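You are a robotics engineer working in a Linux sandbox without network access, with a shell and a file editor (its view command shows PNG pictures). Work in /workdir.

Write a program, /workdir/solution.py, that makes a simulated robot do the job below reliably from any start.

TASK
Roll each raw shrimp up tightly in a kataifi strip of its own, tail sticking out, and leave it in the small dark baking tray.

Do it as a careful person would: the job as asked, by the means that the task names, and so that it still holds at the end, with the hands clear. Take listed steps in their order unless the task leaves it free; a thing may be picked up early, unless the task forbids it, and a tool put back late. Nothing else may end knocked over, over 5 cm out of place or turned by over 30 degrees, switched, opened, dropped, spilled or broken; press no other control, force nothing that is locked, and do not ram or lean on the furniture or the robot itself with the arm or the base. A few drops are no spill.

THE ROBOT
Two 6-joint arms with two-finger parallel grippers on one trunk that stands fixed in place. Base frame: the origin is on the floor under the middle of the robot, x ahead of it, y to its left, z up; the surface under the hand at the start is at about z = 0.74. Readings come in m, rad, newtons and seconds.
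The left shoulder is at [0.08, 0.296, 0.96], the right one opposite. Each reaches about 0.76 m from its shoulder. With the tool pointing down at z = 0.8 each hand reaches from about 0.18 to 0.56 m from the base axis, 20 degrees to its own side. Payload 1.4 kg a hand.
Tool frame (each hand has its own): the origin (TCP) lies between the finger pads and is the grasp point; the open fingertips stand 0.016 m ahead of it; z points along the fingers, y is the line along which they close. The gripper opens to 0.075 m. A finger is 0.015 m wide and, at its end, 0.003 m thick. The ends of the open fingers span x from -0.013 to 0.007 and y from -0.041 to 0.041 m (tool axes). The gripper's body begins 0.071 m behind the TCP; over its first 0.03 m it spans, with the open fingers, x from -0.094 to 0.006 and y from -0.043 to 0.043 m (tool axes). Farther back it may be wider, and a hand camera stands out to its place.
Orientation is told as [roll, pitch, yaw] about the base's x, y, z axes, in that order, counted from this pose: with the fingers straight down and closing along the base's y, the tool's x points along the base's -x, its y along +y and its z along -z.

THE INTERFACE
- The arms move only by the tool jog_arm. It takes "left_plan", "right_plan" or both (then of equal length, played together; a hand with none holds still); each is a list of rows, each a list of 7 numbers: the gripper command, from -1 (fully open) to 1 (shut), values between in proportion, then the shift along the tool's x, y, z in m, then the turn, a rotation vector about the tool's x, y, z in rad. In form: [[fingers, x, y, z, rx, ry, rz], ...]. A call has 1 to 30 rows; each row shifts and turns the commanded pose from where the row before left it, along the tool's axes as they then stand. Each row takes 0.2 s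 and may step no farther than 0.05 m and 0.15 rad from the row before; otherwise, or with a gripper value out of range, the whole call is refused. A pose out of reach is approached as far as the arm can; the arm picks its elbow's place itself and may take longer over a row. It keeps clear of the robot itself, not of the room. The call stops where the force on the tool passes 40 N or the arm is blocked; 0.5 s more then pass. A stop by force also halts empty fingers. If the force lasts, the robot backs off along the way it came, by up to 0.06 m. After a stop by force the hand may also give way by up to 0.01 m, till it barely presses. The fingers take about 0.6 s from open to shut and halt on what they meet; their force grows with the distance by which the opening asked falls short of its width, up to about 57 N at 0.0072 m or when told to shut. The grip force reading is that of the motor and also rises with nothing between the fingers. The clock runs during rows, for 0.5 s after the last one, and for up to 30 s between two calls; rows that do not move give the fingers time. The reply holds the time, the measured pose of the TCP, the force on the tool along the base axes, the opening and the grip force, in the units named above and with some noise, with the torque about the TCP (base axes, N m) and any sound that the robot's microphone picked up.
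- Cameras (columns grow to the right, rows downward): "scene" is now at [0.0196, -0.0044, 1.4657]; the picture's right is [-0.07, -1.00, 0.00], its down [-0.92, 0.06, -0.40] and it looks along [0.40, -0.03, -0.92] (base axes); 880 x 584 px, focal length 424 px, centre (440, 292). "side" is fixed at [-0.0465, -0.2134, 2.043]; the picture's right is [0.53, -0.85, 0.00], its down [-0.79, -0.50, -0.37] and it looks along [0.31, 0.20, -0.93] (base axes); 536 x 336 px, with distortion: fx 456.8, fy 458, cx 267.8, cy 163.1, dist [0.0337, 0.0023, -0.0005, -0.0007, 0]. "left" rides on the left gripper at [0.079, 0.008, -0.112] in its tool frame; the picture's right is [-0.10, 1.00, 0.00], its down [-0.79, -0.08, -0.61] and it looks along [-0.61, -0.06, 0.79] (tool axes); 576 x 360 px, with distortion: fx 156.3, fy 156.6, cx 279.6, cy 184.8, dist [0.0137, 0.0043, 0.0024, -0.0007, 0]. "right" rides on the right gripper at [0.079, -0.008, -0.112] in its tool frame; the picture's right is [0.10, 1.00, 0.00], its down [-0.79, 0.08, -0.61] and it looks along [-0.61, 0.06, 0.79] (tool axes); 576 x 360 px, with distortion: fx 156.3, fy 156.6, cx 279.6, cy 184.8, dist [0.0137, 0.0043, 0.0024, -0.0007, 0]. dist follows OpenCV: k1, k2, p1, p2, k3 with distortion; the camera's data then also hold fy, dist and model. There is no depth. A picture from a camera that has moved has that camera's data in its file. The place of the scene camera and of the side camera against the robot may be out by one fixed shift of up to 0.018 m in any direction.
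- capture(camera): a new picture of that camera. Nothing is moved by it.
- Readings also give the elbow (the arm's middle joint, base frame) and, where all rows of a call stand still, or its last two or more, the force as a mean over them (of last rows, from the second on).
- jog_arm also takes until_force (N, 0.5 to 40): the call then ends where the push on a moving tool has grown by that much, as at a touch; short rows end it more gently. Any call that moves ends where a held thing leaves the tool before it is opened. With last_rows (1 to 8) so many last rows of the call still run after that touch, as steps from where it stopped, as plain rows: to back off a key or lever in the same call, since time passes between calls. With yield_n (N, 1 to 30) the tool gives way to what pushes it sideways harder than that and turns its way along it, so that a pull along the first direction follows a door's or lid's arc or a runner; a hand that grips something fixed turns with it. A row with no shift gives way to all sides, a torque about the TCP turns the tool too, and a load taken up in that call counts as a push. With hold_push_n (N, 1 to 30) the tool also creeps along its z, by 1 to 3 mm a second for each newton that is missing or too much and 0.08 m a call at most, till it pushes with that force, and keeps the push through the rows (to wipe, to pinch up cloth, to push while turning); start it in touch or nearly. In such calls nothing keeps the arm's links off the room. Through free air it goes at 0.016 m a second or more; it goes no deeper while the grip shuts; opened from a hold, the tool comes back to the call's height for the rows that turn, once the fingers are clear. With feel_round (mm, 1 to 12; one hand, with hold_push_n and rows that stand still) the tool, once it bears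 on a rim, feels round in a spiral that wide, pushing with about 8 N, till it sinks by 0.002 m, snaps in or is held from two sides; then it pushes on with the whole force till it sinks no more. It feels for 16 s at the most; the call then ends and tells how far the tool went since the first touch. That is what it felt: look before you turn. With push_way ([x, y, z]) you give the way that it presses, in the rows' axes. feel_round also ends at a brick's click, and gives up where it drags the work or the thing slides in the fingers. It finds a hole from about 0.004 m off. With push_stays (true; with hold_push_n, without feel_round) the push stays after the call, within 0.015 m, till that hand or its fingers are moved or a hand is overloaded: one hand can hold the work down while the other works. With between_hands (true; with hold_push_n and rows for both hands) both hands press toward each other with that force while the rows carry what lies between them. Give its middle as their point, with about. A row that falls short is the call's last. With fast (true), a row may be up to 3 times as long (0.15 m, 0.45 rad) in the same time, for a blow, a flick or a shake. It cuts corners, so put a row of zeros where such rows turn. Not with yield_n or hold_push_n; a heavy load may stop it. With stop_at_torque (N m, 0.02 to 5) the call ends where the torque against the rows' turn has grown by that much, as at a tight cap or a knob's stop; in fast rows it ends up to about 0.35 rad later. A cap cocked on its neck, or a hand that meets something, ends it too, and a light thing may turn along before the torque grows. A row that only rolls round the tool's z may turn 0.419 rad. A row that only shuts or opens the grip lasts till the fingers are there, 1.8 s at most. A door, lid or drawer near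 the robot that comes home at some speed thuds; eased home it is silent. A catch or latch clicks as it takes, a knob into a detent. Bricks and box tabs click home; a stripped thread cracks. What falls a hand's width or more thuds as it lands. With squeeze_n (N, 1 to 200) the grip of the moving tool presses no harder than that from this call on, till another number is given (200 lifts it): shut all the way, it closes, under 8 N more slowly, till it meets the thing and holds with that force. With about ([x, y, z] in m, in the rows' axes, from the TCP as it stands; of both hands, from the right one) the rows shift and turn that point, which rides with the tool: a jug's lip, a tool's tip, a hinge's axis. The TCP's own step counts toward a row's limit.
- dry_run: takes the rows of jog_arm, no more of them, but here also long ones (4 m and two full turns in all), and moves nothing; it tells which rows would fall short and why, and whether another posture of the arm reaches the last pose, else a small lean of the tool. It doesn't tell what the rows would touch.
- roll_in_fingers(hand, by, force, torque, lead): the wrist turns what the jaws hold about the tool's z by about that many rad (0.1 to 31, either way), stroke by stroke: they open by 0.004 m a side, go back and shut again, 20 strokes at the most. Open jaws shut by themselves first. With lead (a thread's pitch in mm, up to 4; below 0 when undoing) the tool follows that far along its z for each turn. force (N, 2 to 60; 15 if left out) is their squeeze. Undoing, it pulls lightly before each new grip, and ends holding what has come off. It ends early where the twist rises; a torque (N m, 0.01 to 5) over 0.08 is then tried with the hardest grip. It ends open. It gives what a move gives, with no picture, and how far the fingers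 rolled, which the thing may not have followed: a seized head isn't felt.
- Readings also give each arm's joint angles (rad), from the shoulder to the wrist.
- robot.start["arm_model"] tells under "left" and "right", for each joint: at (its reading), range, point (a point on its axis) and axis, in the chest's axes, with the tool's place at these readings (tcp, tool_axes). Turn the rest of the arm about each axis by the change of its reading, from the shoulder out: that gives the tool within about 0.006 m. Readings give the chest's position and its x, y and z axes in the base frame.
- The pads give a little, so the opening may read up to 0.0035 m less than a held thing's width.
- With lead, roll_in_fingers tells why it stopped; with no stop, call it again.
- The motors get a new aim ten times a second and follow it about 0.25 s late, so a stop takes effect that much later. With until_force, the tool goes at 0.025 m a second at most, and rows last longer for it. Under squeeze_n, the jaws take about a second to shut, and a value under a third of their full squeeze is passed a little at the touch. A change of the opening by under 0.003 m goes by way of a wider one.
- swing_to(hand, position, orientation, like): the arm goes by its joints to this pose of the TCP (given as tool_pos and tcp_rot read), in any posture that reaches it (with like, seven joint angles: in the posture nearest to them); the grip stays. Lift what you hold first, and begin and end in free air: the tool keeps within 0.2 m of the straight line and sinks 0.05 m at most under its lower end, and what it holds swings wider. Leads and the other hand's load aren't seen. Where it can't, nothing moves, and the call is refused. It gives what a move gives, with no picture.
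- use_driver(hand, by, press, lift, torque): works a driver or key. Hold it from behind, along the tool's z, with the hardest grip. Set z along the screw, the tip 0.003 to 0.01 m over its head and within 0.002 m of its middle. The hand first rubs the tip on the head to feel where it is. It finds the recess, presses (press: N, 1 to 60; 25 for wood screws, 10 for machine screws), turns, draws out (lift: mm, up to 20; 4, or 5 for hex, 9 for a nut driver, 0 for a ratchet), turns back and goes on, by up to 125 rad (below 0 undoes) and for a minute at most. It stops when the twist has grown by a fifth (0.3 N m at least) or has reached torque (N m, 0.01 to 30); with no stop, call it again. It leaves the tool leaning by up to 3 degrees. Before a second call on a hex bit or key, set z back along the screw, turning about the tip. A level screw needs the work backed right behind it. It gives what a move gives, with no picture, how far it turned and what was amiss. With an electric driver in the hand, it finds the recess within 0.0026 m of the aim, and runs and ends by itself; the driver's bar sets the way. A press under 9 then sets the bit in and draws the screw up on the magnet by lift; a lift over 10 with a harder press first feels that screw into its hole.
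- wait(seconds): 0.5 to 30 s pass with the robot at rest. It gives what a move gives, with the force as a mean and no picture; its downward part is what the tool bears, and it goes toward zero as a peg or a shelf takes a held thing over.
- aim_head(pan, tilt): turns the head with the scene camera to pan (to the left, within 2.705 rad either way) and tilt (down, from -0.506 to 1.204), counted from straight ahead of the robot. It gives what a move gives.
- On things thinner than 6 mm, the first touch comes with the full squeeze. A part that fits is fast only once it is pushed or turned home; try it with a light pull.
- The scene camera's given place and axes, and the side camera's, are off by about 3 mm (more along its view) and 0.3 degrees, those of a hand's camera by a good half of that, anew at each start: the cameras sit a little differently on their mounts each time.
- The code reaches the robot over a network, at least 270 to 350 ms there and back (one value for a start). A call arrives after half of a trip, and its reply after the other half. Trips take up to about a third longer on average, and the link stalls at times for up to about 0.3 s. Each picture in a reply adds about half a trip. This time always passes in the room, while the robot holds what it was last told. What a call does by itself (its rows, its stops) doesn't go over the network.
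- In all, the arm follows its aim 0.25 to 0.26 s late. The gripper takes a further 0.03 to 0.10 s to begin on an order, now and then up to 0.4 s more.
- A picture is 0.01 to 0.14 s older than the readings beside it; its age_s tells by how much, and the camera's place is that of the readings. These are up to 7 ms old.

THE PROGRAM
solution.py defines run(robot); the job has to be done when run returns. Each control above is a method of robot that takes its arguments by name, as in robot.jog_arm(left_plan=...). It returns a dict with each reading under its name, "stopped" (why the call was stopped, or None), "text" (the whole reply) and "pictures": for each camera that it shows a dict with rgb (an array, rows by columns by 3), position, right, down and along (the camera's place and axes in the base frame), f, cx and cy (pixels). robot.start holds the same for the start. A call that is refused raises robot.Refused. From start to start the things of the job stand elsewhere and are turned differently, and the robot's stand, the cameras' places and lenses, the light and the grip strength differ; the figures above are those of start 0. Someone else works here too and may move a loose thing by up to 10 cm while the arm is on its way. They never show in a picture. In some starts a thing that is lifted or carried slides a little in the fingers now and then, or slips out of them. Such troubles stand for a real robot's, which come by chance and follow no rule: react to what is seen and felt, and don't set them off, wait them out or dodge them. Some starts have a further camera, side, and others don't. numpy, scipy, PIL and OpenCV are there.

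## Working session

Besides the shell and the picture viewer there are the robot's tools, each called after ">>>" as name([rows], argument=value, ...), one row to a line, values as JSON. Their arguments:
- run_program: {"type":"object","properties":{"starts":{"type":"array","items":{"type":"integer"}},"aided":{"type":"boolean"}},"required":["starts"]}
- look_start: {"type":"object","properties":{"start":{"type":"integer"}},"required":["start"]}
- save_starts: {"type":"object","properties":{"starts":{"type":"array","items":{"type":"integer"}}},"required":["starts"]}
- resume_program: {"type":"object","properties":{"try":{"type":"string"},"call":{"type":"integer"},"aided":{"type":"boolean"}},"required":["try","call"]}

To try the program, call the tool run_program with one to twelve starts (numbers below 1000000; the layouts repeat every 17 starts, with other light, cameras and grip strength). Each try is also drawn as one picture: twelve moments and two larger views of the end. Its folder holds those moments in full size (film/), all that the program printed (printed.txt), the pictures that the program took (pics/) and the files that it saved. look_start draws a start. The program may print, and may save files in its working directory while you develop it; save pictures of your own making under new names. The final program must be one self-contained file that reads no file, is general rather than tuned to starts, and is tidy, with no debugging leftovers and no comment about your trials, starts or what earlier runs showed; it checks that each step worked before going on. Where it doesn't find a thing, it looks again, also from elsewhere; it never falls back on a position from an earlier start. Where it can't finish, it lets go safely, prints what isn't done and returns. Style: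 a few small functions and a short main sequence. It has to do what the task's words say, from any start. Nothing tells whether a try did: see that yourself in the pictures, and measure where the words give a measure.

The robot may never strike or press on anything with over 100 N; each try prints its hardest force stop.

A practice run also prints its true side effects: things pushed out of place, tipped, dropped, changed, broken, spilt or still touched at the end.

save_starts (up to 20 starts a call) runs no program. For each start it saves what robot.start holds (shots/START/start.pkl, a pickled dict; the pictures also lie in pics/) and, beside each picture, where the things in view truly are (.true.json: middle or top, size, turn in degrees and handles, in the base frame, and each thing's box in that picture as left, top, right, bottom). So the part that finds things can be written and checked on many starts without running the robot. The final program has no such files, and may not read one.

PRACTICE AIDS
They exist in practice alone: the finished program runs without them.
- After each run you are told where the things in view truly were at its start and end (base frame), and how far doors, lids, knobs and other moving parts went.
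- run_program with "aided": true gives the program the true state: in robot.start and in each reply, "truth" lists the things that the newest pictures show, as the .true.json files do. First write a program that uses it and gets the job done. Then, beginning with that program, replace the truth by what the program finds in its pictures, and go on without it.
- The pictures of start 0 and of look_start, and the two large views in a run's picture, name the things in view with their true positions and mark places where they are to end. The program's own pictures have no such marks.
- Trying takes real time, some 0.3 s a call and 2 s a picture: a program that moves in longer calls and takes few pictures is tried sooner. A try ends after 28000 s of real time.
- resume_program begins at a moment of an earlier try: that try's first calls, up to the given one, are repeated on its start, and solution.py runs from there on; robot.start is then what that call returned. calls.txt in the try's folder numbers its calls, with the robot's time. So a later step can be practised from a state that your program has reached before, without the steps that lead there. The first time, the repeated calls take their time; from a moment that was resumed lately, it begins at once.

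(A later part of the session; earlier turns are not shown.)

```bash
cd /workdir; ls dev runs; cat dev/b.sh; cat dev/p0_head.py dev/p1_arm.py
```

```text
dev:
an1.py
an2.py
an3.py
an4.py
an5.py
b.sh
cal1.py
cal2.py
cal3.py
cal4.py
cal5.py
cam.py
common.py
dbg.py
e11.py
e12.py
e13.py
e14.py
e15.py
e16.py
e17.py
e18.py
e19.py
e20.py
e21.py
fake.py
fit.py
lay.py
lib0.py
mont.py
old
p0_head.py
p1_arm.py
p3_roll.py
reach.py
reach2.py
reach3.py
see.sh
tab.py
variant.txt

runs:
002_start4
003_start4
004_start1
005_start4
006_start12
007_start12
008_start12
009_start12
010_start0
010_start13
010_start15
011_start1
011_start13
011_start15
012_start0
012_start10
012_start13
012_start15
012_start2
012_start7
013_start10
013_start13
013_start15
013_start2
013_start7
014_start12
014_start13
014_start15
014_start4
015_start0
015_start11
015_start12
015_start13
015_start14
015_start15
015_start3
015_start4
016_start12
017_start12
018_start12
019_start12
020_start12
021_start12
022_start11
022_start12
022_start15
022_start28
022_start29
022_start32
022_start46
022_start63
023_start12
024_start12
025_start12
026_start12
027_start12
028_start12
028_start15
028_start29
028_start32
028_start46
028_start49
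028_start63
028_start66
cd /workdir/dev; cat p0_head.py p1_arm.py $(ls p2_*.py 2>/dev/null) p3_roll.py dbg.py $1.py > ../solution.py; shift; [ -n "$1" ] && python3 fake.py "$@" && tail -${TL:-5} /tmp/f/log.txt
"""Roll each shrimp up in its own kataifi strip and leave the rolls in the baking tray."""
import cv2
import numpy as np
from scipy import ndimage
from scipy.spatial.transform import Rotation

rad = np.radians
UP = np.array([0.0, 0.0, 1.0])
DOWN_POSE = np.diag([-1.0, 1.0, -1.0])
TIP = np.array([-0.003, 0.0, 0.016])       # middle of the fingertips in the tool frame
OPEN = 0.075
WRIST_LAG = np.array([0, 0, 0, 0.45, 0.45, 0.45])          # in rows, behind the big joints
STICTION = rad([0.08, 0.2, 0.15, 0.5, 0.5, 0.5])
LEAST_ELBOW = rad(28)
ERROR_SPREAD = np.repeat([0.01, 0.06, 0.012, 0.001, 0.003], 3)   # big joints, wrist, base, camera place, camera turn

COUNTER_Z, BOARD_Z = 0.740, 0.762
BOARD_SIZE = np.array([0.26, 0.30])
STRIP_LENGTH, STRIP_WIDTH, STRIP_THICK = 0.23, 0.038, 0.002
SHRIMP_LENGTH, SHRIMP_RADIUS = 0.095, 0.0105
LEAN = rad(10)


# ---------------------------------------------------------------- geometry

def turn(vector):
    return Rotation.from_rotvec(vector).as_matrix()


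def turn_of(matrix):
    return Rotation.from_matrix(matrix).as_rotvec()


def unit(vector):
    return vector / np.linalg.norm(vector, axis=-1, keepdims=True)


def heading(angle):
    return np.array([np.cos(angle), np.sin(angle), 0.0])


def wrapped(angle, period=2 * np.pi):
    return (angle + period / 2) % period - period / 2


def squared_up(matrix):
    u, _, vt = np.linalg.svd(matrix)
    return u @ vt


def pose(point, yaw, tilt=0.0, lean=0.0):
    """Fingertip place and attitude: tilt leans the hand along its closing line, lean toward its camera."""
    return np.array([*point, yaw, tilt, lean], float)


def raised(place, by):
    return place + np.r_[UP * by, 0, 0, 0]


def attitude(place):
    return Rotation.from_euler("ZXY", [place[3], -place[4], -place[5]]).as_matrix() @ DOWN_POSE


class Frame:
    """A level frame: a point, and a heading along which its first axis runs."""

    def __init__(self, point, yaw):
        self.point, self.yaw = np.array(point, float), float(yaw)
        self.axes = turn(UP * yaw)

    def at(self, along=0.0, across=0.0, up=0.0):
        return self.point + self.axes @ [along, across, up]

    def local(self, points):
        return (points - self.point) @ self.axes


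class View:
    """A picture with the place and the lens of its camera."""

    def __init__(self, picture):
        self.rgb = np.asarray(picture["rgb"], np.float32)
        self.position = np.array(picture["position"], float)
        self.axes = squared_up(np.array([picture["right"], picture["down"], picture["along"]], float).T)
        self.lens = np.array([[picture["f"], 0, picture["cx"]], [0, picture.get("fy", picture["f"]), picture["cy"]],
                              [0, 0, 1]], float)
        self.distortion = np.array(picture.get("dist", np.zeros(5)), float)

    def pixels(self, points):
        x, y, z = np.moveaxis((points - self.position) @ self.axes, -1, 0)
        x, y = (np.clip(v / np.maximum(z, 1e-4), -3, 3) for v in (x, y))
        k1, k2, p1, p2, k3 = self.distortion
        r2 = x * x + y * y
        gain = 1 + r2 * (k1 + r2 * (k2 + r2 * k3))
        x, y = x * gain + 2 * p1 * x * y + p2 * (r2 + 2 * x * x), y * gain + p1 * (r2 + 2 * y * y) + 2 * p2 * x * y
        return np.stack([x, y], -1) * self.lens.diagonal()[:2] + self.lens[:2, 2]

    def rays(self, pixels):
        """Directions through these pixels, in the camera's own axes."""
        flat = cv2.undistortPoints(np.float64(pixels).reshape(-1, 1, 2), self.lens, self.distortion)[:, 0]
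        return np.c_[flat, np.ones(len(flat))]

    def colours(self, points):
        """Colours seen at a grid of points; black outside the picture."""
        return cv2.remap(self.rgb, self.pixels(points).astype(np.float32), None, cv2.INTER_LINEAR)


def grid(frame, along, across, cell):
    """Points of a level grid in this frame, between the given bounds."""
    a, b = np.meshgrid(np.arange(*along, cell), np.arange(*across, cell), indexing="ij")
    return frame.point + a[..., None] * frame.axes[:, 0] + b[..., None] * frame.axes[:, 1]


def redness(rgb):
    return np.log((rgb[..., 0] + 4) / (rgb[..., 1] + 4))


def board_corners(board, margin=0.0):
    return np.array([board.at(*(BOARD_SIZE / 2 + margin) * signs) for signs in ((-1, -1), (1, -1), (1, 1), (-1, 1))])


def board_edges(view, board, reach):
    """Where the wood ends within so many pixels of the board's sides: their numbers, and rays in the camera's axes."""
    wood = view.colours(grid(board, (-0.1, 0.1), (-0.12, 0.12), 0.005)).reshape(-1, 3)
    ratio = np.exp(0.45 * np.percentile(redness(wood[wood[:, 0] >= min(40, wood[:, 0].max())]), 60))
    picture = cv2.GaussianBlur(view.rgb, (0, 0), 0.7)
    picture = picture[..., 0] - ratio * picture[..., 1]
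    corners, steps, sides, pixels = board_corners(board), np.arange(-reach - 5, reach + 5.1, 0.5), [], [np.zeros((0, 2))]
    for side, (start, end) in enumerate(zip(corners, np.roll(corners, -1, 0))):
        if np.cross(end - start, view.position - start)[2] < -0.001:
            continue                       # seen from outside, the board's flank blurs its edge
        line = view.pixels(start + np.linspace(0.04, 0.96, 60)[:, None] * (end - start))
        outward = unit(np.gradient(line, axis=0) + 1e-9) @ [[0, 1], [-1, 0]]
        spots = line[:, None] + steps[:, None] * outward[:, None]
        red = ndimage.map_coordinates(picture, spots[..., ::-1].transpose(2, 0, 1), order=1, cval=np.nan)
        spans = np.lib.stride_tricks.sliding_window_view(red, 21, axis=1)
        inner, outer = spans[..., 2:8].mean(2), spans[..., 13:].mean(2)
        beyond = np.fmax.accumulate(outer[:, ::-1], axis=1)[:, ::-1]
        drop = np.nan_to_num(inner - np.clip(outer + beyond, 0, None) + (spans[..., 9] - spans[..., 11]) / 2)
        for row, best in enumerate(drop.argmax(1)):
            high, low = inner[row, best], outer[row, best]
            if drop[row, best] > 8 and high > 8 and low < 0.25 * high and beyond[row, best] < 0.5 * high:
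                past = np.clip((spans[row, best, 5:16] - low) / (high - low), 0, 1).sum() - 5.5
                sides.append(side)
                pixels.append(spots[row, best + 10][None] + 0.5 * past * outward[row])
    return np.array(sides, int), unit(view.rays(np.vstack(pixels))) if sides else np.zeros((0, 3))


def edge_misses(position, axes, sides, rays, board):
    """The angles by which these rays of a camera pass their sides of the board."""
    corners = board_corners(board) - position
    return np.sum(rays @ axes.T * unit(np.cross(np.roll(corners, -1, 0), corners))[sides], axis=1)


def robust_fit(misses, values, spread, scales):
    """The values that make most misses small; spread tells how far from zero each is expected."""
    for scale in scales:
        now = misses(values)
        slopes = np.array([misses(values + 1e-6 * e) - now for e in np.eye(len(values))]).T / 1e-6
        weights = 1 / (1 + (now / scale) ** 2) ** 2 / 0.025 ** 2
        values = values - np.linalg.solve(slopes.T @ (slopes * weights[:, None]) + np.diag(spread ** -2.0),
                                          slopes.T @ (weights * now) + values / spread ** 2)
    return values


# ---------------------------------------------------------------- the arms

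class Arm:
    """One arm, steered by where its fingertips truly are."""

    def __init__(self, robot, name):
        self.robot, self.name = robot, name
        self.side = 1 if name == "left" else -1
        model, chest = robot.start["arm_model"][name], np.array(robot.start["chest position"])
        self.used = np.linalg.norm(model["axis"], axis=1) > 0.5
        self.zero, self.limits, self.axes = (np.array(model[k])[self.used] for k in ("at", "range", "axis"))
        self.pivots = np.array(model["point"])[self.used] + chest
        self.tool = np.array(model["tcp"]) + chest, squared_up(np.array(model["tool_axes"]).T)
        self.lever = self.forward(np.array([0, 0.4, 1.5, 1.24, 1.57, 0]))[2][:3, 3:]
        self.error = np.zeros(15)          # true minus read, in the order of ERROR_SPREAD
        self.sightings = []                # joint angles, with the board's outline as seen from there
        self.sag = np.zeros(6)             # commanded minus reached joint angles
        self.opening = OPEN
        self.read(robot.start)
        self.restart()
        view, (point, axes) = View(robot.start["pictures"][name]), self.aim
        self.mount = axes.T @ (view.position - point), axes.T @ view.axes

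    def read(self, reply):
        self.reply, self.width = reply, reply[self.name + "_width"]
        axes = Rotation.from_euler("xyz", reply[self.name + "_tcp_rot"]).as_matrix() @ DOWN_POSE
        self.joints = self.inverse(reply[self.name + "_tool_pos"], axes,
                                   np.array(reply[self.name + "_joint angles"])[self.used], 0)[0]

    def restart(self):
        """Go on from the measured pose, which a stop makes the commanded one."""
        self.aim = self.forward(self.joints)[:2]
        self.goal, self.going = self.joints, np.zeros(6)
        self.place = self.true_place(self.joints)

    def forward(self, joints):
        """TCP, tool axes and Jacobian at these joint angles."""
        axes, shift, hinges, pivots = np.eye(3), np.zeros(3), [], []
        for axis, pivot, step in zip(self.axes, self.pivots, turn(unit(self.axes) * (joints - self.zero)[:, None])):
            hinges.append(axes @ axis)
            pivots.append(axes @ pivot + shift)
            axes = axes @ step
            shift = pivots[-1] - axes @ pivot
        point = axes @ self.tool[0] + shift
        return point, axes @ self.tool[1], np.c_[np.cross(hinges, point - pivots), hinges].T

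    def inverse(self, point, axes, joints, margin):
        """Joint angles for a TCP pose, this far inside their limits, and by how much they miss it."""
        weight = np.repeat([1.0, 0.2], 3)
        for _ in range(30):
            here, turned, jacobian = self.forward(joints)
            miss = weight * np.r_[point - here, turn_of(axes @ turned.T)]
            if np.linalg.norm(miss) < 1e-5:
                break
            jacobian = jacobian * weight[:, None]
            step = np.linalg.solve(jacobian.T @ jacobian + 1e-5 * np.eye(6), jacobian.T @ miss)
            joints = joints + step * min(1.0, 0.3 / np.abs(step).max())
            if margin:
                joints = np.clip(joints, self.limits[:, 0] + margin, self.limits[:, 1] - margin)
                joints[2] = max(joints[2], LEAST_ELBOW)
        return joints, np.linalg.norm(miss)

    def solve(self, place, seed=None):
        """Joint readings that bring the fingertips to this pose, and by how much they miss it."""
        if seed is None:
            swing = -self.side * np.arctan2(*(place[:3] - self.pivots[0])[1::-1])
            seed = np.array([swing, 0.6, 1.5, 0.9, 1.5, wrapped(self.side * place[3] + swing)])
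        axes, offset = attitude(place), self.error[:6]
        joints, miss = self.inverse(place[:3] - axes @ TIP - self.base_shift(self.error), axes, seed + offset, 0.1)
        return joints - offset, miss

    def reaches(self, *places):
        return all(self.solve(place)[1] < 5e-4 for place in places)

    def base_shift(self, error):
        """Wrist errors turn the hand but hardly shift the fingertips while they point down; this makes up for it."""
        return error[6:9] - self.lever @ error[3:6]

    def true_tool(self, joints, error):
        point, axes, _ = self.forward(joints + error[:6])
        return point + self.base_shift(error), axes

    def true_camera(self, joints, error):
        point, axes = self.true_tool(joints, error)
        return point + axes @ (self.mount[0] + error[9:12]), axes @ turn(error[12:]) @ self.mount[1]

    def true_place(self, joints):
        point, axes = self.true_tool(joints, self.error)
        yaw, tilt, lean = Rotation.from_matrix(axes @ DOWN_POSE).as_euler("ZXY")
        expected = self.side * (joints[5] - joints[0])
        return pose(point + axes @ TIP, expected + wrapped(yaw - expected), -tilt, -lean)

    def rows(self, goals, widths, fast):
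        """Rows that lead each joint by its lag and friction, so that the fingertips keep to the path."""
        goals = np.vstack([goals[:1], goals, goals[-1:], goals[-1:]])
        speeds = (goals[1:-1] - goals[:-2]) * 0.5 if fast else (goals[2:] - goals[:-2]) / 2
        goals = goals[1:-1] if fast else (goals[2:] + 4 * goals[1:-1] + goals[:-2]) / 6
        rows = []
        for goal, speed, width in zip(goals, speeds, widths + widths[-1:]):
            self.going = np.clip(self.going + speed / STICTION, -1, 1)
            point, axes, _ = self.forward(goal + WRIST_LAG * speed + STICTION * self.going + self.sag)
            shift, swing = self.aim[1].T @ (point - self.aim[0]), turn_of(self.aim[1].T @ axes)
            parts = int(max(np.linalg.norm(shift) / 0.049, np.linalg.norm(swing) / 0.148) / (3 if fast else 1)) + 1
            for part in range(parts):
                piece = turn(swing * part / parts).T @ shift / parts
                rows.append([float(1 - 2 * width / OPEN), *map(float, piece), *map(float, swing / parts)])
            self.aim = point, axes
        return rows

    def play(self, rows, **options):
        self.read(self.robot.jog_arm(**{self.name + "_plan": rows}, **options))
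        if self.reply["stopped"] or "short" in self.reply["text"]:
            note("STOP", self.name, self.reply["stopped"], [l for l in self.reply["text"].split("\n") if "short" in l])
            self.restart()
            return False
        return True

    def follow(self, goals, widths, free, fast=False):
        """Play these joint goals and openings, one for each row. True if nothing stopped the arm."""
        self.goal, self.opening, first = goals[-1], widths[-1], 0
        while first < len(goals) - 1:
            count, before = 28, (self.aim, self.going)
            while len(rows := self.rows(goals[first:first + count + 1], widths[first:first + count + 1], fast)) > 30:
                count, (self.aim, self.going) = count - 1, before
            if not self.play(rows, fast=fast):
                return False
            first += count
        if free:
            self.sag += 0.25 * np.clip(self.goal - self.joints, -0.02, 0.02)
        return True

    def move(self, *places, opening=None, step=0.02, swing=0.07, free=False, fast=False):
        """Move along straight legs through these poses; an opening of 0 keeps the grip shut."""
        goals, widths = [self.goal], [self.opening]
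        for place, width in zip(places, np.broadcast_to(self.opening if opening is None else opening, len(places))):
            leg, before = place - self.place, widths[-1]
            leg[3] = wrapped(leg[3])
            count = int(np.ceil(max(np.linalg.norm(leg[:3]) / step, np.linalg.norm(leg[3:]) / swing, 1e-9)))
            for share in np.arange(1, count + 1) / count:
                goals.append(self.solve(self.place + share * leg, goals[-1])[0])
                widths.append(before + share * (width - before) if before else width)
            self.place = place
        return self.follow(np.array(goals), widths, free, fast)

    def travel(self, place, opening=None):
        """Go to a pose through free air, by the joints."""
        goal = self.solve(place)[0]
        count = int(max(np.abs(goal - self.goal).max() / 0.11, np.linalg.norm((place - self.place)[:3]) / 0.04)) + 2
        self.place = place
        return self.follow(np.linspace(self.goal, goal, count + 1),
                           [self.opening if opening is None else opening] * (count + 1), True)

    def feel(self, place):
        """Lower the hand from this pose in small steps until it bears on something; returns the true pose there."""
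        self.move(place, free=True)
        idle = self.reply[self.name + "_wrist_force"][2]
        for depth in np.arange(0.002, 0.03, 0.002):
            if not self.move(raised(place, -depth)) or self.reply[self.name + "_wrist_force"][2] > idle + 7:
                break
        return self.true_place(self.joints)

    def grip(self, opening, force=200):
        """Set the opening; 0 shuts with this force. Returns the width reached."""
        self.opening = opening
        self.play([[1 - 2 * opening / OPEN] + [0.0] * 6] * 2, squeeze_n=force)
        return self.width

    def look(self):
        """A new view from the hand's camera, put at the place where that camera truly is."""
        view = View(self.robot.capture(camera=self.name)["pictures"][self.name])
        axes = view.axes @ self.mount[1].T
        self.joints = self.inverse(view.position - axes @ self.mount[0], axes, self.joints, 0)[0]
        view.position, view.axes = self.true_camera(self.joints, self.error)
        return view

    def learn_from(self, view, board):
        """Refit the arm's errors to all its views of the board. Returns how many edge points of this view fit."""
        self.sightings.append((self.joints, view))
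        for reach in (35, 15, 8, 4) if len(self.sightings) < 4 else (10, 4):
            edges = []
            for joints, seen in self.sightings:
                seen.position, seen.axes = self.true_camera(joints, self.error)
                edges.append((joints, board_edges(seen, board, reach)))

            def misses(error):
                return np.concatenate([edge_misses(*self.true_camera(j, error), *found, board) for j, found in edges])

            self.error = robust_fit(misses, self.error, ERROR_SPREAD, np.geomspace(reach / 150, reach / 600, 4))
        self.place = self.true_place(self.goal)
        view.position, view.axes = self.true_camera(self.joints, self.error)
        return np.sum(np.abs(edge_misses(view.position, view.axes, *edges[-1][1], board)) < 0.012)
```

```bash
cd /workdir; cat dev/p3_roll.py dev/dbg.py; cat dev/e21.py
```

```text
# ---------------------------------------------------------------- rolling

class Lane(Frame):
    """A strip on the board: the frame starts at the end where the roll begins and runs along the strip."""

    def __init__(self, point, yaw):
        super().__init__([*point[:2], BOARD_Z], yaw)
        self.way = np.sign(np.cos(yaw))        # 1 when the roll runs away from the robot

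    def hand(self, arm, along, up, tilt=0.0, across=0.0, lean=LEAN):
        """Pose of a hand that closes along the strip and leans by tilt the way the roll runs."""
        yaw = wrapped(self.yaw, np.pi) - arm.side * np.pi / 2
        return pose(self.at(along, across, up), yaw, arm.side * self.way * tilt, lean)

    def back_finger(self, arm, along, up, tilt, opening, lean=LEAN):
        """The same, told by the tip of the finger that trails."""
        return self.hand(arm, along + opening / 2 * np.cos(tilt), up - opening / 2 * np.sin(tilt), tilt, lean=lean)

    def around(self, arm, along, up, tilt, depth):
        """The same, with the fingertips this far past a point between them."""
        return self.hand(arm, along - depth * np.sin(tilt), up - depth * np.cos(tilt), tilt)


def scoop_end(arm, lane, overhang):
    """Pinch the end that overhangs the board from below. Returns how far along the strip it is held."""
    tilt, opening, edge = rad(-45), 0.024, overhang - 0.005
    arm.travel(lane.back_finger(arm, -0.012, 0.05, tilt, opening), opening)
    arm.move(lane.back_finger(arm, -0.007, 0.01, tilt, opening), free=True)
    arm.move(lane.back_finger(arm, -0.007, -0.008, tilt, opening), lane.back_finger(arm, edge, -0.008, tilt, opening),
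             lane.back_finger(arm, edge, 0.005, tilt, opening), step=0.004)
    snap(arm, "raised")
    widths = np.linspace(opening, 0, 6)
    arm.move(*[lane.back_finger(arm, edge, 0.005, tilt, w) for w in widths], opening=widths)
    return edge, tilt


def pinch_end(arm, lane):
    """Pinch up the end that lies flat on the board. Returns how far along the strip it is held."""
    tilt, opening, lean = rad(-5), 0.02, rad(5)
    arm.travel(lane.back_finger(arm, -0.007, 0.05, tilt, opening, lean), opening)
    arm.move(lane.back_finger(arm, -0.007, 0.008, tilt, opening, lean), free=True)
    arm.move(lane.back_finger(arm, -0.007, 0.0, tilt, opening, lean), step=0.003)
    snap(arm, "down")
    widths = np.linspace(opening, 0, 8)
    arm.move(*[lane.back_finger(arm, 0.013 - w, 0.0, tilt, w, lean) for w in widths], opening=widths)
    return 0.011, tilt


def fold_over(arm, lane, held, first_tilt, last_tilt, along):
    """Carry the pinched end up and over the shrimp, which lies this far along the strip."""
    radius, path = SHRIMP_RADIUS + STRIP_THICK / 2, []
    for angle in rad(np.arange(25, 216, 10)):
        free = along - held - radius * angle - 0.002
        tilt = np.interp(angle, rad([45, 190]), [first_tilt, last_tilt])
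        path.append(lane.hand(arm, along - radius * np.sin(angle) - free * np.cos(angle),
                              radius * (1 - np.cos(angle)) + free * np.sin(angle) + 0.003, tilt))
    arm.move(*path, step=0.008)
    arm.grip(0.012)
    arm.move(path[-1] + np.r_[lane.axes @ [0.008, 0, 0.025], 0, 0, 0], step=0.008)


import pickle, builtins
np.set_printoptions(precision=4, suppress=True, linewidth=200)
_LOG=open('log.txt','w')
def note(*a): builtins.print(*a,file=_LOG); _LOG.flush()
def things(reply,name):
    t=reply['truth']; t=t['things'] if isinstance(t,dict) else t
    return [x for x in t if name in x['name'] and 'centre' in x]
class Spy:
    def __init__(s,r): s.r=r; s.start=r.start; s.Refused=r.Refused; s.truth=r.start.get('truth'); s.t=0
    def __getattr__(s,n):
        def f(**k):
            rep=getattr(s.r,n)(**k)
            if rep.get('truth') is not None: s.truth=rep['truth']
            s.t=rep.get('time_s',s.t); return rep
        return f
def run(robot):
    try: main(Spy(robot))
    except Exception:
        import traceback; note(traceback.format_exc()); builtins.print('EXC')
_N=[0]
def snap(arm,tag):
    e=(arm.true_place(arm.joints)-arm.place); f=arm.reply[arm.name+'_wrist_force']; v=arm.look(); _N[0]+=1; T=arm.robot.truth; x=''
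    if LANE[0] is not None and T is not None:
        ln=LANE[0]; e[:3]=e[:3]@ln.axes
        for t in things({'truth':T},'raw'):
            c=ln.local(np.array(t['centre'])+0.018*heading(rad(t['yaw'])))
            if abs(c[1])<0.05 and -.1<c[0]<.3: x+=' shr %s y%d t%d'%((c*1000).round(0).astype(int),np.degrees(wrapped(rad(t['yaw'])-ln.yaw-np.pi/2,np.pi)),t['tilt'])
        for t in things({'truth':T},'strip'):
            c=ln.local(np.array(t['own_corners'])); c=np.array([c[:2].mean(0),c[2:].mean(0)])[::int(ln.way)]
            if abs(c[0,1])<0.05: x+=' ends %s %s'%tuple((c*1000).round(0).astype(int))
    note('%d'%_N[0],tag,'t%.0f'%arm.robot.t,'w%.1f'%(arm.width*1000),'e',(e[:3]*1000).round(1),'F',np.round(f).astype(int),x)
    tip=arm.true_place(arm.joints)[:3]; c=v.pixels(tip).round().astype(int); im=cv2.resize(v.rgb[c[1]-85:c[1]+35,c[0]-70:c[0]+70],None,fx=2,fy=2,interpolation=cv2.INTER_CUBIC).clip(0,255).astype(np.uint8)
    cv2.putText(im,'%d %s'%(_N[0],tag),(3,14),0,0.5,(0,255,0)); cv2.imwrite('snap%03d.png'%_N[0],im[...,::-1]); return v
LANE=[None]
def home(a): return pose([0.28,a.side*0.30,0.99],0)
def calibrate(a,board):
    sh=[]
    for up,tilt,least in ((0.11,0,0),(0.05,20,15),(0.05,-35,0),(0.04,0,0)):
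        for lean in rad(np.arange(least,40,5)):
            p=board.at(0,a.side*(0.135-0.076*np.cos(lean)-0.128*np.sin(lean))); p[0]=max(board.point[0]-0.115,np.clip(board.point[0],0.30,0.36))-0.1*np.sin(rad(tilt))*(tilt<0)
            q=Lane(p,board.yaw).hand(a,0,up,rad(tilt),lean=lean)
            if a.reaches(q): break
        else: continue
        a.travel(q,0.02); sh.append(int(a.learn_from(a.look(),board)))
    p=board.at(0,a.side*0.005); p[0]=max(board.point[0]-0.1,np.clip(board.point[0],0.30,0.38)); ln=Lane(p,board.yaw); q=ln.hand(a,0,0.008); a.travel(raised(q,0.02),0.002)
    z=a.feel(q)[2]-BOARD_Z; a.error[8]-=z-0.0075*np.sin(LEAN); a.place=a.true_place(a.goal); F=a.reply[a.name+'_wrist_force'][2]; a.move(raised(a.place,0.06))
    note('cal',a.name,sh,np.degrees(a.error[:6]).round(1),(a.error[6:9]*1000).round(1),'touch %.1f F %.0f'%(z*1000,F))
def state(arm,tag):
    global note
    keep=note; note=lambda *a:0; e=(arm.true_place(arm.joints)-arm.place)[:3]@LANE[0].axes*1000; f=arm.reply[arm.name+'_wrist_force'][2]; snap(arm,tag); note=keep; ln=LANE[0]; T={'truth':arm.robot.truth}
    try:
        t=min(things(T,'raw'),key=lambda t:abs(ln.local(np.array(t['centre']))[1])); c=ln.local(np.array(t['centre'])+0.018*heading(rad(t['yaw'])))*1000
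        k=min((ln.local(np.array(t['own_corners']))*1000 for t in things(T,'strip')),key=lambda k:abs(k[:,1].mean())); k=np.array([k[:2].mean(0),k[2:].mean(0)])[::int(ln.way)]; d=k[0]-c
    except Exception: return tag+' ?'
    return '%s w%.0f e%.0f,%.0f F%.0f s%.0f h%.0f t%d a%.0f r%.0f L%.0f'%(tag[0],arm.width*1000,e[0],e[2],f,c[0],c[2],t['tilt'],np.degrees(np.arctan2(-d[0],-d[2]))%360,np.hypot(d[0],d[2]),k[1,0]-c[0])
def start_no():
    import os,re
    m=re.search(r'start(\d+)',os.getcwd()); return int(m.group(1)) if m else None
def fetch_true(L,s,lane,along):
    c=np.array(s['centre'])+0.018*heading(rad(s['yaw'])); c[2]=s['foot_top_z'][0]+0.005
    cand=sorted([(abs(t)*1.5+abs(l-10),f,t,l) for f in(0,180) for t in range(-40,41,10) for l in range(-20,50,10)])
    for _,f,t,l in cand:
        p=pose(c,wrapped(rad(s['yaw']+f)),rad(t),rad(l)); p[2]+=0.018*abs(np.sin(p[4]))*0.5
        if L.reaches(p,raised(p,0.06)): break
    note('pick',f,t,l); L.travel(raised(p,0.06),0.045); L.move(raised(p,0.025),free=True); L.move(p,step=0.01); L.grip(0,4); L.move(raised(p,0.07))
    q=lane.hand(L,along,p[2]-s['foot_top_z'][0]+0.002,0,lean=p[5]); L.travel(raised(q,0.04)); L.move(raised(q,0.012),free=True); L.move(q,step=0.004); L.grip(0.034); L.move(raised(q,0.04),step=0.01); snap(L,'laid')
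    for k in range(2):
        s=shrimp_at(L.robot,lane)
        if abs(s-along)<0.004 or abs(s-along)>0.04: break
        q=lane.hand(L,s,0.008); L.move(raised(q,0.03),opening=0.04); L.move(q,step=0.006); L.grip(0,4); L.move(raised(q,0.004)); q=lane.hand(L,along,0.008); L.move(raised(q,0.004),q,step=0.003); L.grip(0.034); L.move(raised(q,0.04),step=0.01); snap(L,'relaid')
def shrimp_at(robot,lane):
    c=[lane.local(np.array(t['centre'])+0.018*heading(rad(t['yaw']))) for t in things({'truth':robot.truth},'raw')]
    return min(c,key=lambda c:abs(c[1]))[0]
def setup(robot):
    L,R=Arm(robot,'left'),Arm(robot,'right'); R.travel(home(R)); L.travel(home(L)); robot.aim_head(pan=0.0,tilt=1.05); rep=robot.capture(camera='scene')
    bd=things(rep,'board')[0]; board=Frame([*bd['centre'][:2],BOARD_Z],rad(bd['yaw']+90)); lanes=[]
    for t in sorted(things(rep,'strip'),key=lambda t:-t['centre'][1]):
        c=np.array(t['own_corners']); a,b=c[:2].mean(0),c[2:].mean(0); over=-0.13-board.local(a)[0]
        if a[0]<0.275: a,b=b,a
        lanes.append(Lane(a,np.arctan2(*(b-a)[1::-1]))); lanes[-1].over=over
    return L,R,board,lanes,sorted(things(rep,'raw'),key=lambda s:s['centre'][0])
def variant():
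    p='/workdir/dev/variant.txt'; v=open(p).read().split(); open(p,'w').write(' '.join(v[1:]+v[:1])); return v[0]
def brief(arm,tag=''):
    ln=LANE[0]; T={'truth':arm.robot.truth}; P=arm.true_place(arm.joints); e=(P-arm.place)[:3]@ln.axes*1000; f=arm.reply.get(arm.name+'_wrist_force',[0,0,0])[2]; tip=ln.local(P[:3])*1000
    try:
        t=min(things(T,'raw'),key=lambda t:abs(ln.local(np.array(t['centre']))[1])); c=ln.local(np.array(t['centre'])+0.018*heading(rad(t['yaw'])))*1000
        k=min((ln.local(np.array(t['own_corners']))*1000 for t in things(T,'strip')),key=lambda k:abs(k[:,1].mean())); k=np.array([k[:2].mean(0),k[2:].mean(0)])[::int(ln.way)]; d=k[0]-c
    except Exception: return tag+' ?'
    return '%s w%.0f tip%.0f,%.0f F%.0f s%.0f h%.0f y%d t%d a%.0f r%.0f L%.0f'%(tag,arm.width*1000,tip[0],tip[2],f,c[0],c[2],np.degrees(wrapped(rad(t['yaw'])-ln.yaw-np.pi/2,np.pi)),t['tilt'],np.degrees(np.arctan2(-d[0],-d[2]))%360,np.hypot(d[0],d[2]),k[1,0]-c[0])
def quiet_snap(arm,tag):
    global note
    keep=note; note=lambda *a:0; snap(arm,tag); note=keep
def resumed(robot,n,deg,mm):
    import json,glob
    now=robot.start; robot.start=pickle.load(open(f'/workdir/shots/{n}/start.pkl','rb')); a=Arm(robot,'left'); a.error[:6]=rad(deg); a.error[6:9]=np.array(mm)/1000
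    a.read(robot.wait(seconds=0.5)); a.restart(); a.opening=a.width
    T={'truth':json.load(open(f'/workdir/shots/{n}/pics/000_side.true.json' if glob.glob(f'/workdir/shots/{n}/pics/000_side.true.json') else f'/workdir/shots/{n}/pics/000_scene.true.json'))['things']}
    t=max(things(T,'strip'),key=lambda t:t['centre'][1]); c=np.array(t['own_corners']); p,q=c[:2].mean(0),c[2:].mean(0); LANE[0]=lane=Lane(p,np.arctan2(*(q-p)[1::-1]))
    for k in range(4):
        a.move(lane.hand(a,0.05+0.02*(k%2),0.05+0.01*(k%2),rad(-20+10*(k%2)))); a.sag+=(0.9,0.5,0.4,0.3)[k]*(a.goal-a.joints)
    note('resumed',p,np.degrees(a.sag).round(1),brief(a)); return a,lane
_brief=brief
def brief(arm,tag=''):
    x=_brief(arm,tag); return x if '?' not in x else x+' a0 L150'
def far_end(a,lane):
    k=min((lane.local(np.array(t['own_corners'])) for t in things({'truth':a.robot.truth},'strip')),key=lambda k:abs(k[:,1].mean())); k=np.array([k[:2].mean(0),k[2:].mean(0)])[::int(lane.way)]; return k[1]
def side(a,lane,tag):
    s=shrimp_at(a.robot,lane)
    for lean in (35,30,25,20):
        q=lane.hand(a,s,0.04,0,across=-a.side*lane.way*0.03,lean=rad(lean))
        if a.reaches(q): break
    a.move(raised(a.place,0.02)); a.move(q,opening=0.07,free=True); v=a.look(); _N[0]+=1
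    c=v.pixels(lane.at(s,0,0.013)).round().astype(int); im=cv2.resize(v.rgb[c[1]-45:c[1]+35,c[0]-47:c[0]+47],(280,240),interpolation=cv2.INTER_CUBIC).clip(0,255).astype(np.uint8)
    cv2.putText(im,'%d %s'%(_N[0],tag),(3,14),0,0.5,(0,255,0)); cv2.imwrite('snap%03d.png'%_N[0],im[...,::-1]); note(brief(a,tag))
def unlimit(a): a.robot.jog_arm(**{a.name+'_plan':[[1-2*a.opening/OPEN]+[0.]*6]},squeeze_n=200)
def strip_now(a,near):
    c=min((np.array(t['own_corners']) for t in things({'truth':a.robot.truth},'strip')),key=lambda c:abs(c[:,1].mean()-near)); p,q=c[:2].mean(0),c[2:].mean(0)
    ln=Lane(p,np.arctan2(*(q-p)[1::-1])); ln.c=c; ln.far=q; return ln
def slide(a,ln,at,to,press):
    p=ln.hand(a,at,0.002-press,lean=rad(5)); q=to.hand(a,at,0.002-press,lean=rad(5)); b0=np.array(things({'truth':a.robot.truth},'board')[0]['centre'])
    a.travel(raised(p,0.04),0.05); a.move(raised(p,0.008),free=True); a.move(p,step=0.003); F=a.reply['right_wrist_force'][2]; a.move(q,step=0.005); F2=a.reply['right_wrist_force']; e=(a.true_place(a.joints)-a.place)[:3]*1000; a.move(raised(q,0.04),step=0.006)
    n=strip_now(a,to.point[1]); note('slide press',press*1000,'F',round(F),np.round(F2),'e',e.round(),'wanted',((to.point-ln.point)*1000).round()[:2],'got',((n.point-ln.point)*1000).round()[:2],'yaw %.0f>%.0f'%tuple(np.degrees([ln.yaw,n.yaw])),'len',round(np.linalg.norm(n.far-n.point)*1000),'board',((np.array(things({'truth':a.robot.truth},'board')[0]['centre'])-b0)*1000).round()[:2]); return n
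def pinch(a,ln,d,shut,far):
    E=Lane(ln.far,ln.yaw+np.pi) if far else ln; w=d+0.008; tilt=-np.arcsin(0.0012/w)
    for lean in rad([5,10,15]):
        p=E.hand(a,d-w/2,0.0002+0.0075*(np.sin(lean)-np.sin(rad(5))),tilt,lean=lean)
        if a.reaches(p,raised(p,0.04)): break
    else: note('no reach'); return
    a.travel(raised(p,0.03),w); a.move(raised(p,0.008),free=True); a.move(p,step=0.003); F=a.reply['right_wrist_force'][2]
    ws=np.linspace(w,shut,int((w-shut)/0.0032)+1)[1:]; a.move(*[p]*len(ws),opening=ws); g=a.reply['right_grip_force']; wd=a.width; quiet_snap(a,'d%d s%.1f'%(d*1000,shut*1000))
    a.move(raised(p,0.04)+np.r_[E.axes@[0.015,0,0],0,0,0],step=0.008); n=strip_now(a,ln.point[1]); z=n.c[2:,2] if far else n.c[:2,2]; quiet_snap(a,'lift')
    a.move(raised(p,0.01)+np.r_[E.axes@[-0.003,0,0],0,0,0],step=0.008); a.grip(0.02); a.move(raised(p,0.02)+np.r_[E.axes@[-0.02,0,0],0,0,0],step=0.008); n=strip_now(a,ln.point[1]); quiet_snap(a,'after'); k=n.c[2:] if far else n.c[:2]
    note('far ' if far else 'near','d',d*1000,'shut',shut*1000,'lean',round(np.degrees(lean)),'F',round(F),'w %.1f grip %.0f'%(wd*1000,g),'lifted',((z-BOARD_Z)*1000).round(),'after z',((k[:,2]-BOARD_Z)*1000).round(),'wide',round(np.linalg.norm(k[0]-k[1])*1000),'len',round(np.linalg.norm(n.far-n.point)*1000))
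def main(robot):
    n=start_no(); i=[5,6,8,9,22,23,25,26].index(n) if n else 0; d=[0.014,0.020,0.026,0.033][i%4]; shut=[0.002,0.0045][i//4]; press=[0.001,0.002][i%2]
    L,R,board,lanes,shr=setup(robot); a=R; calibrate(a,board)
    for k,y in enumerate((board.point[1]-0.065,board.point[1]+0.065)):
        ln=strip_now(a,y); to=Lane(board.at(-0.115,-0.105+0.06*k),board.yaw); ln=slide(a,ln,0.11,to,press)
        pinch(a,ln,d,shut,False); ln=strip_now(a,to.point[1]); pinch(a,ln,d,shut,True)
```

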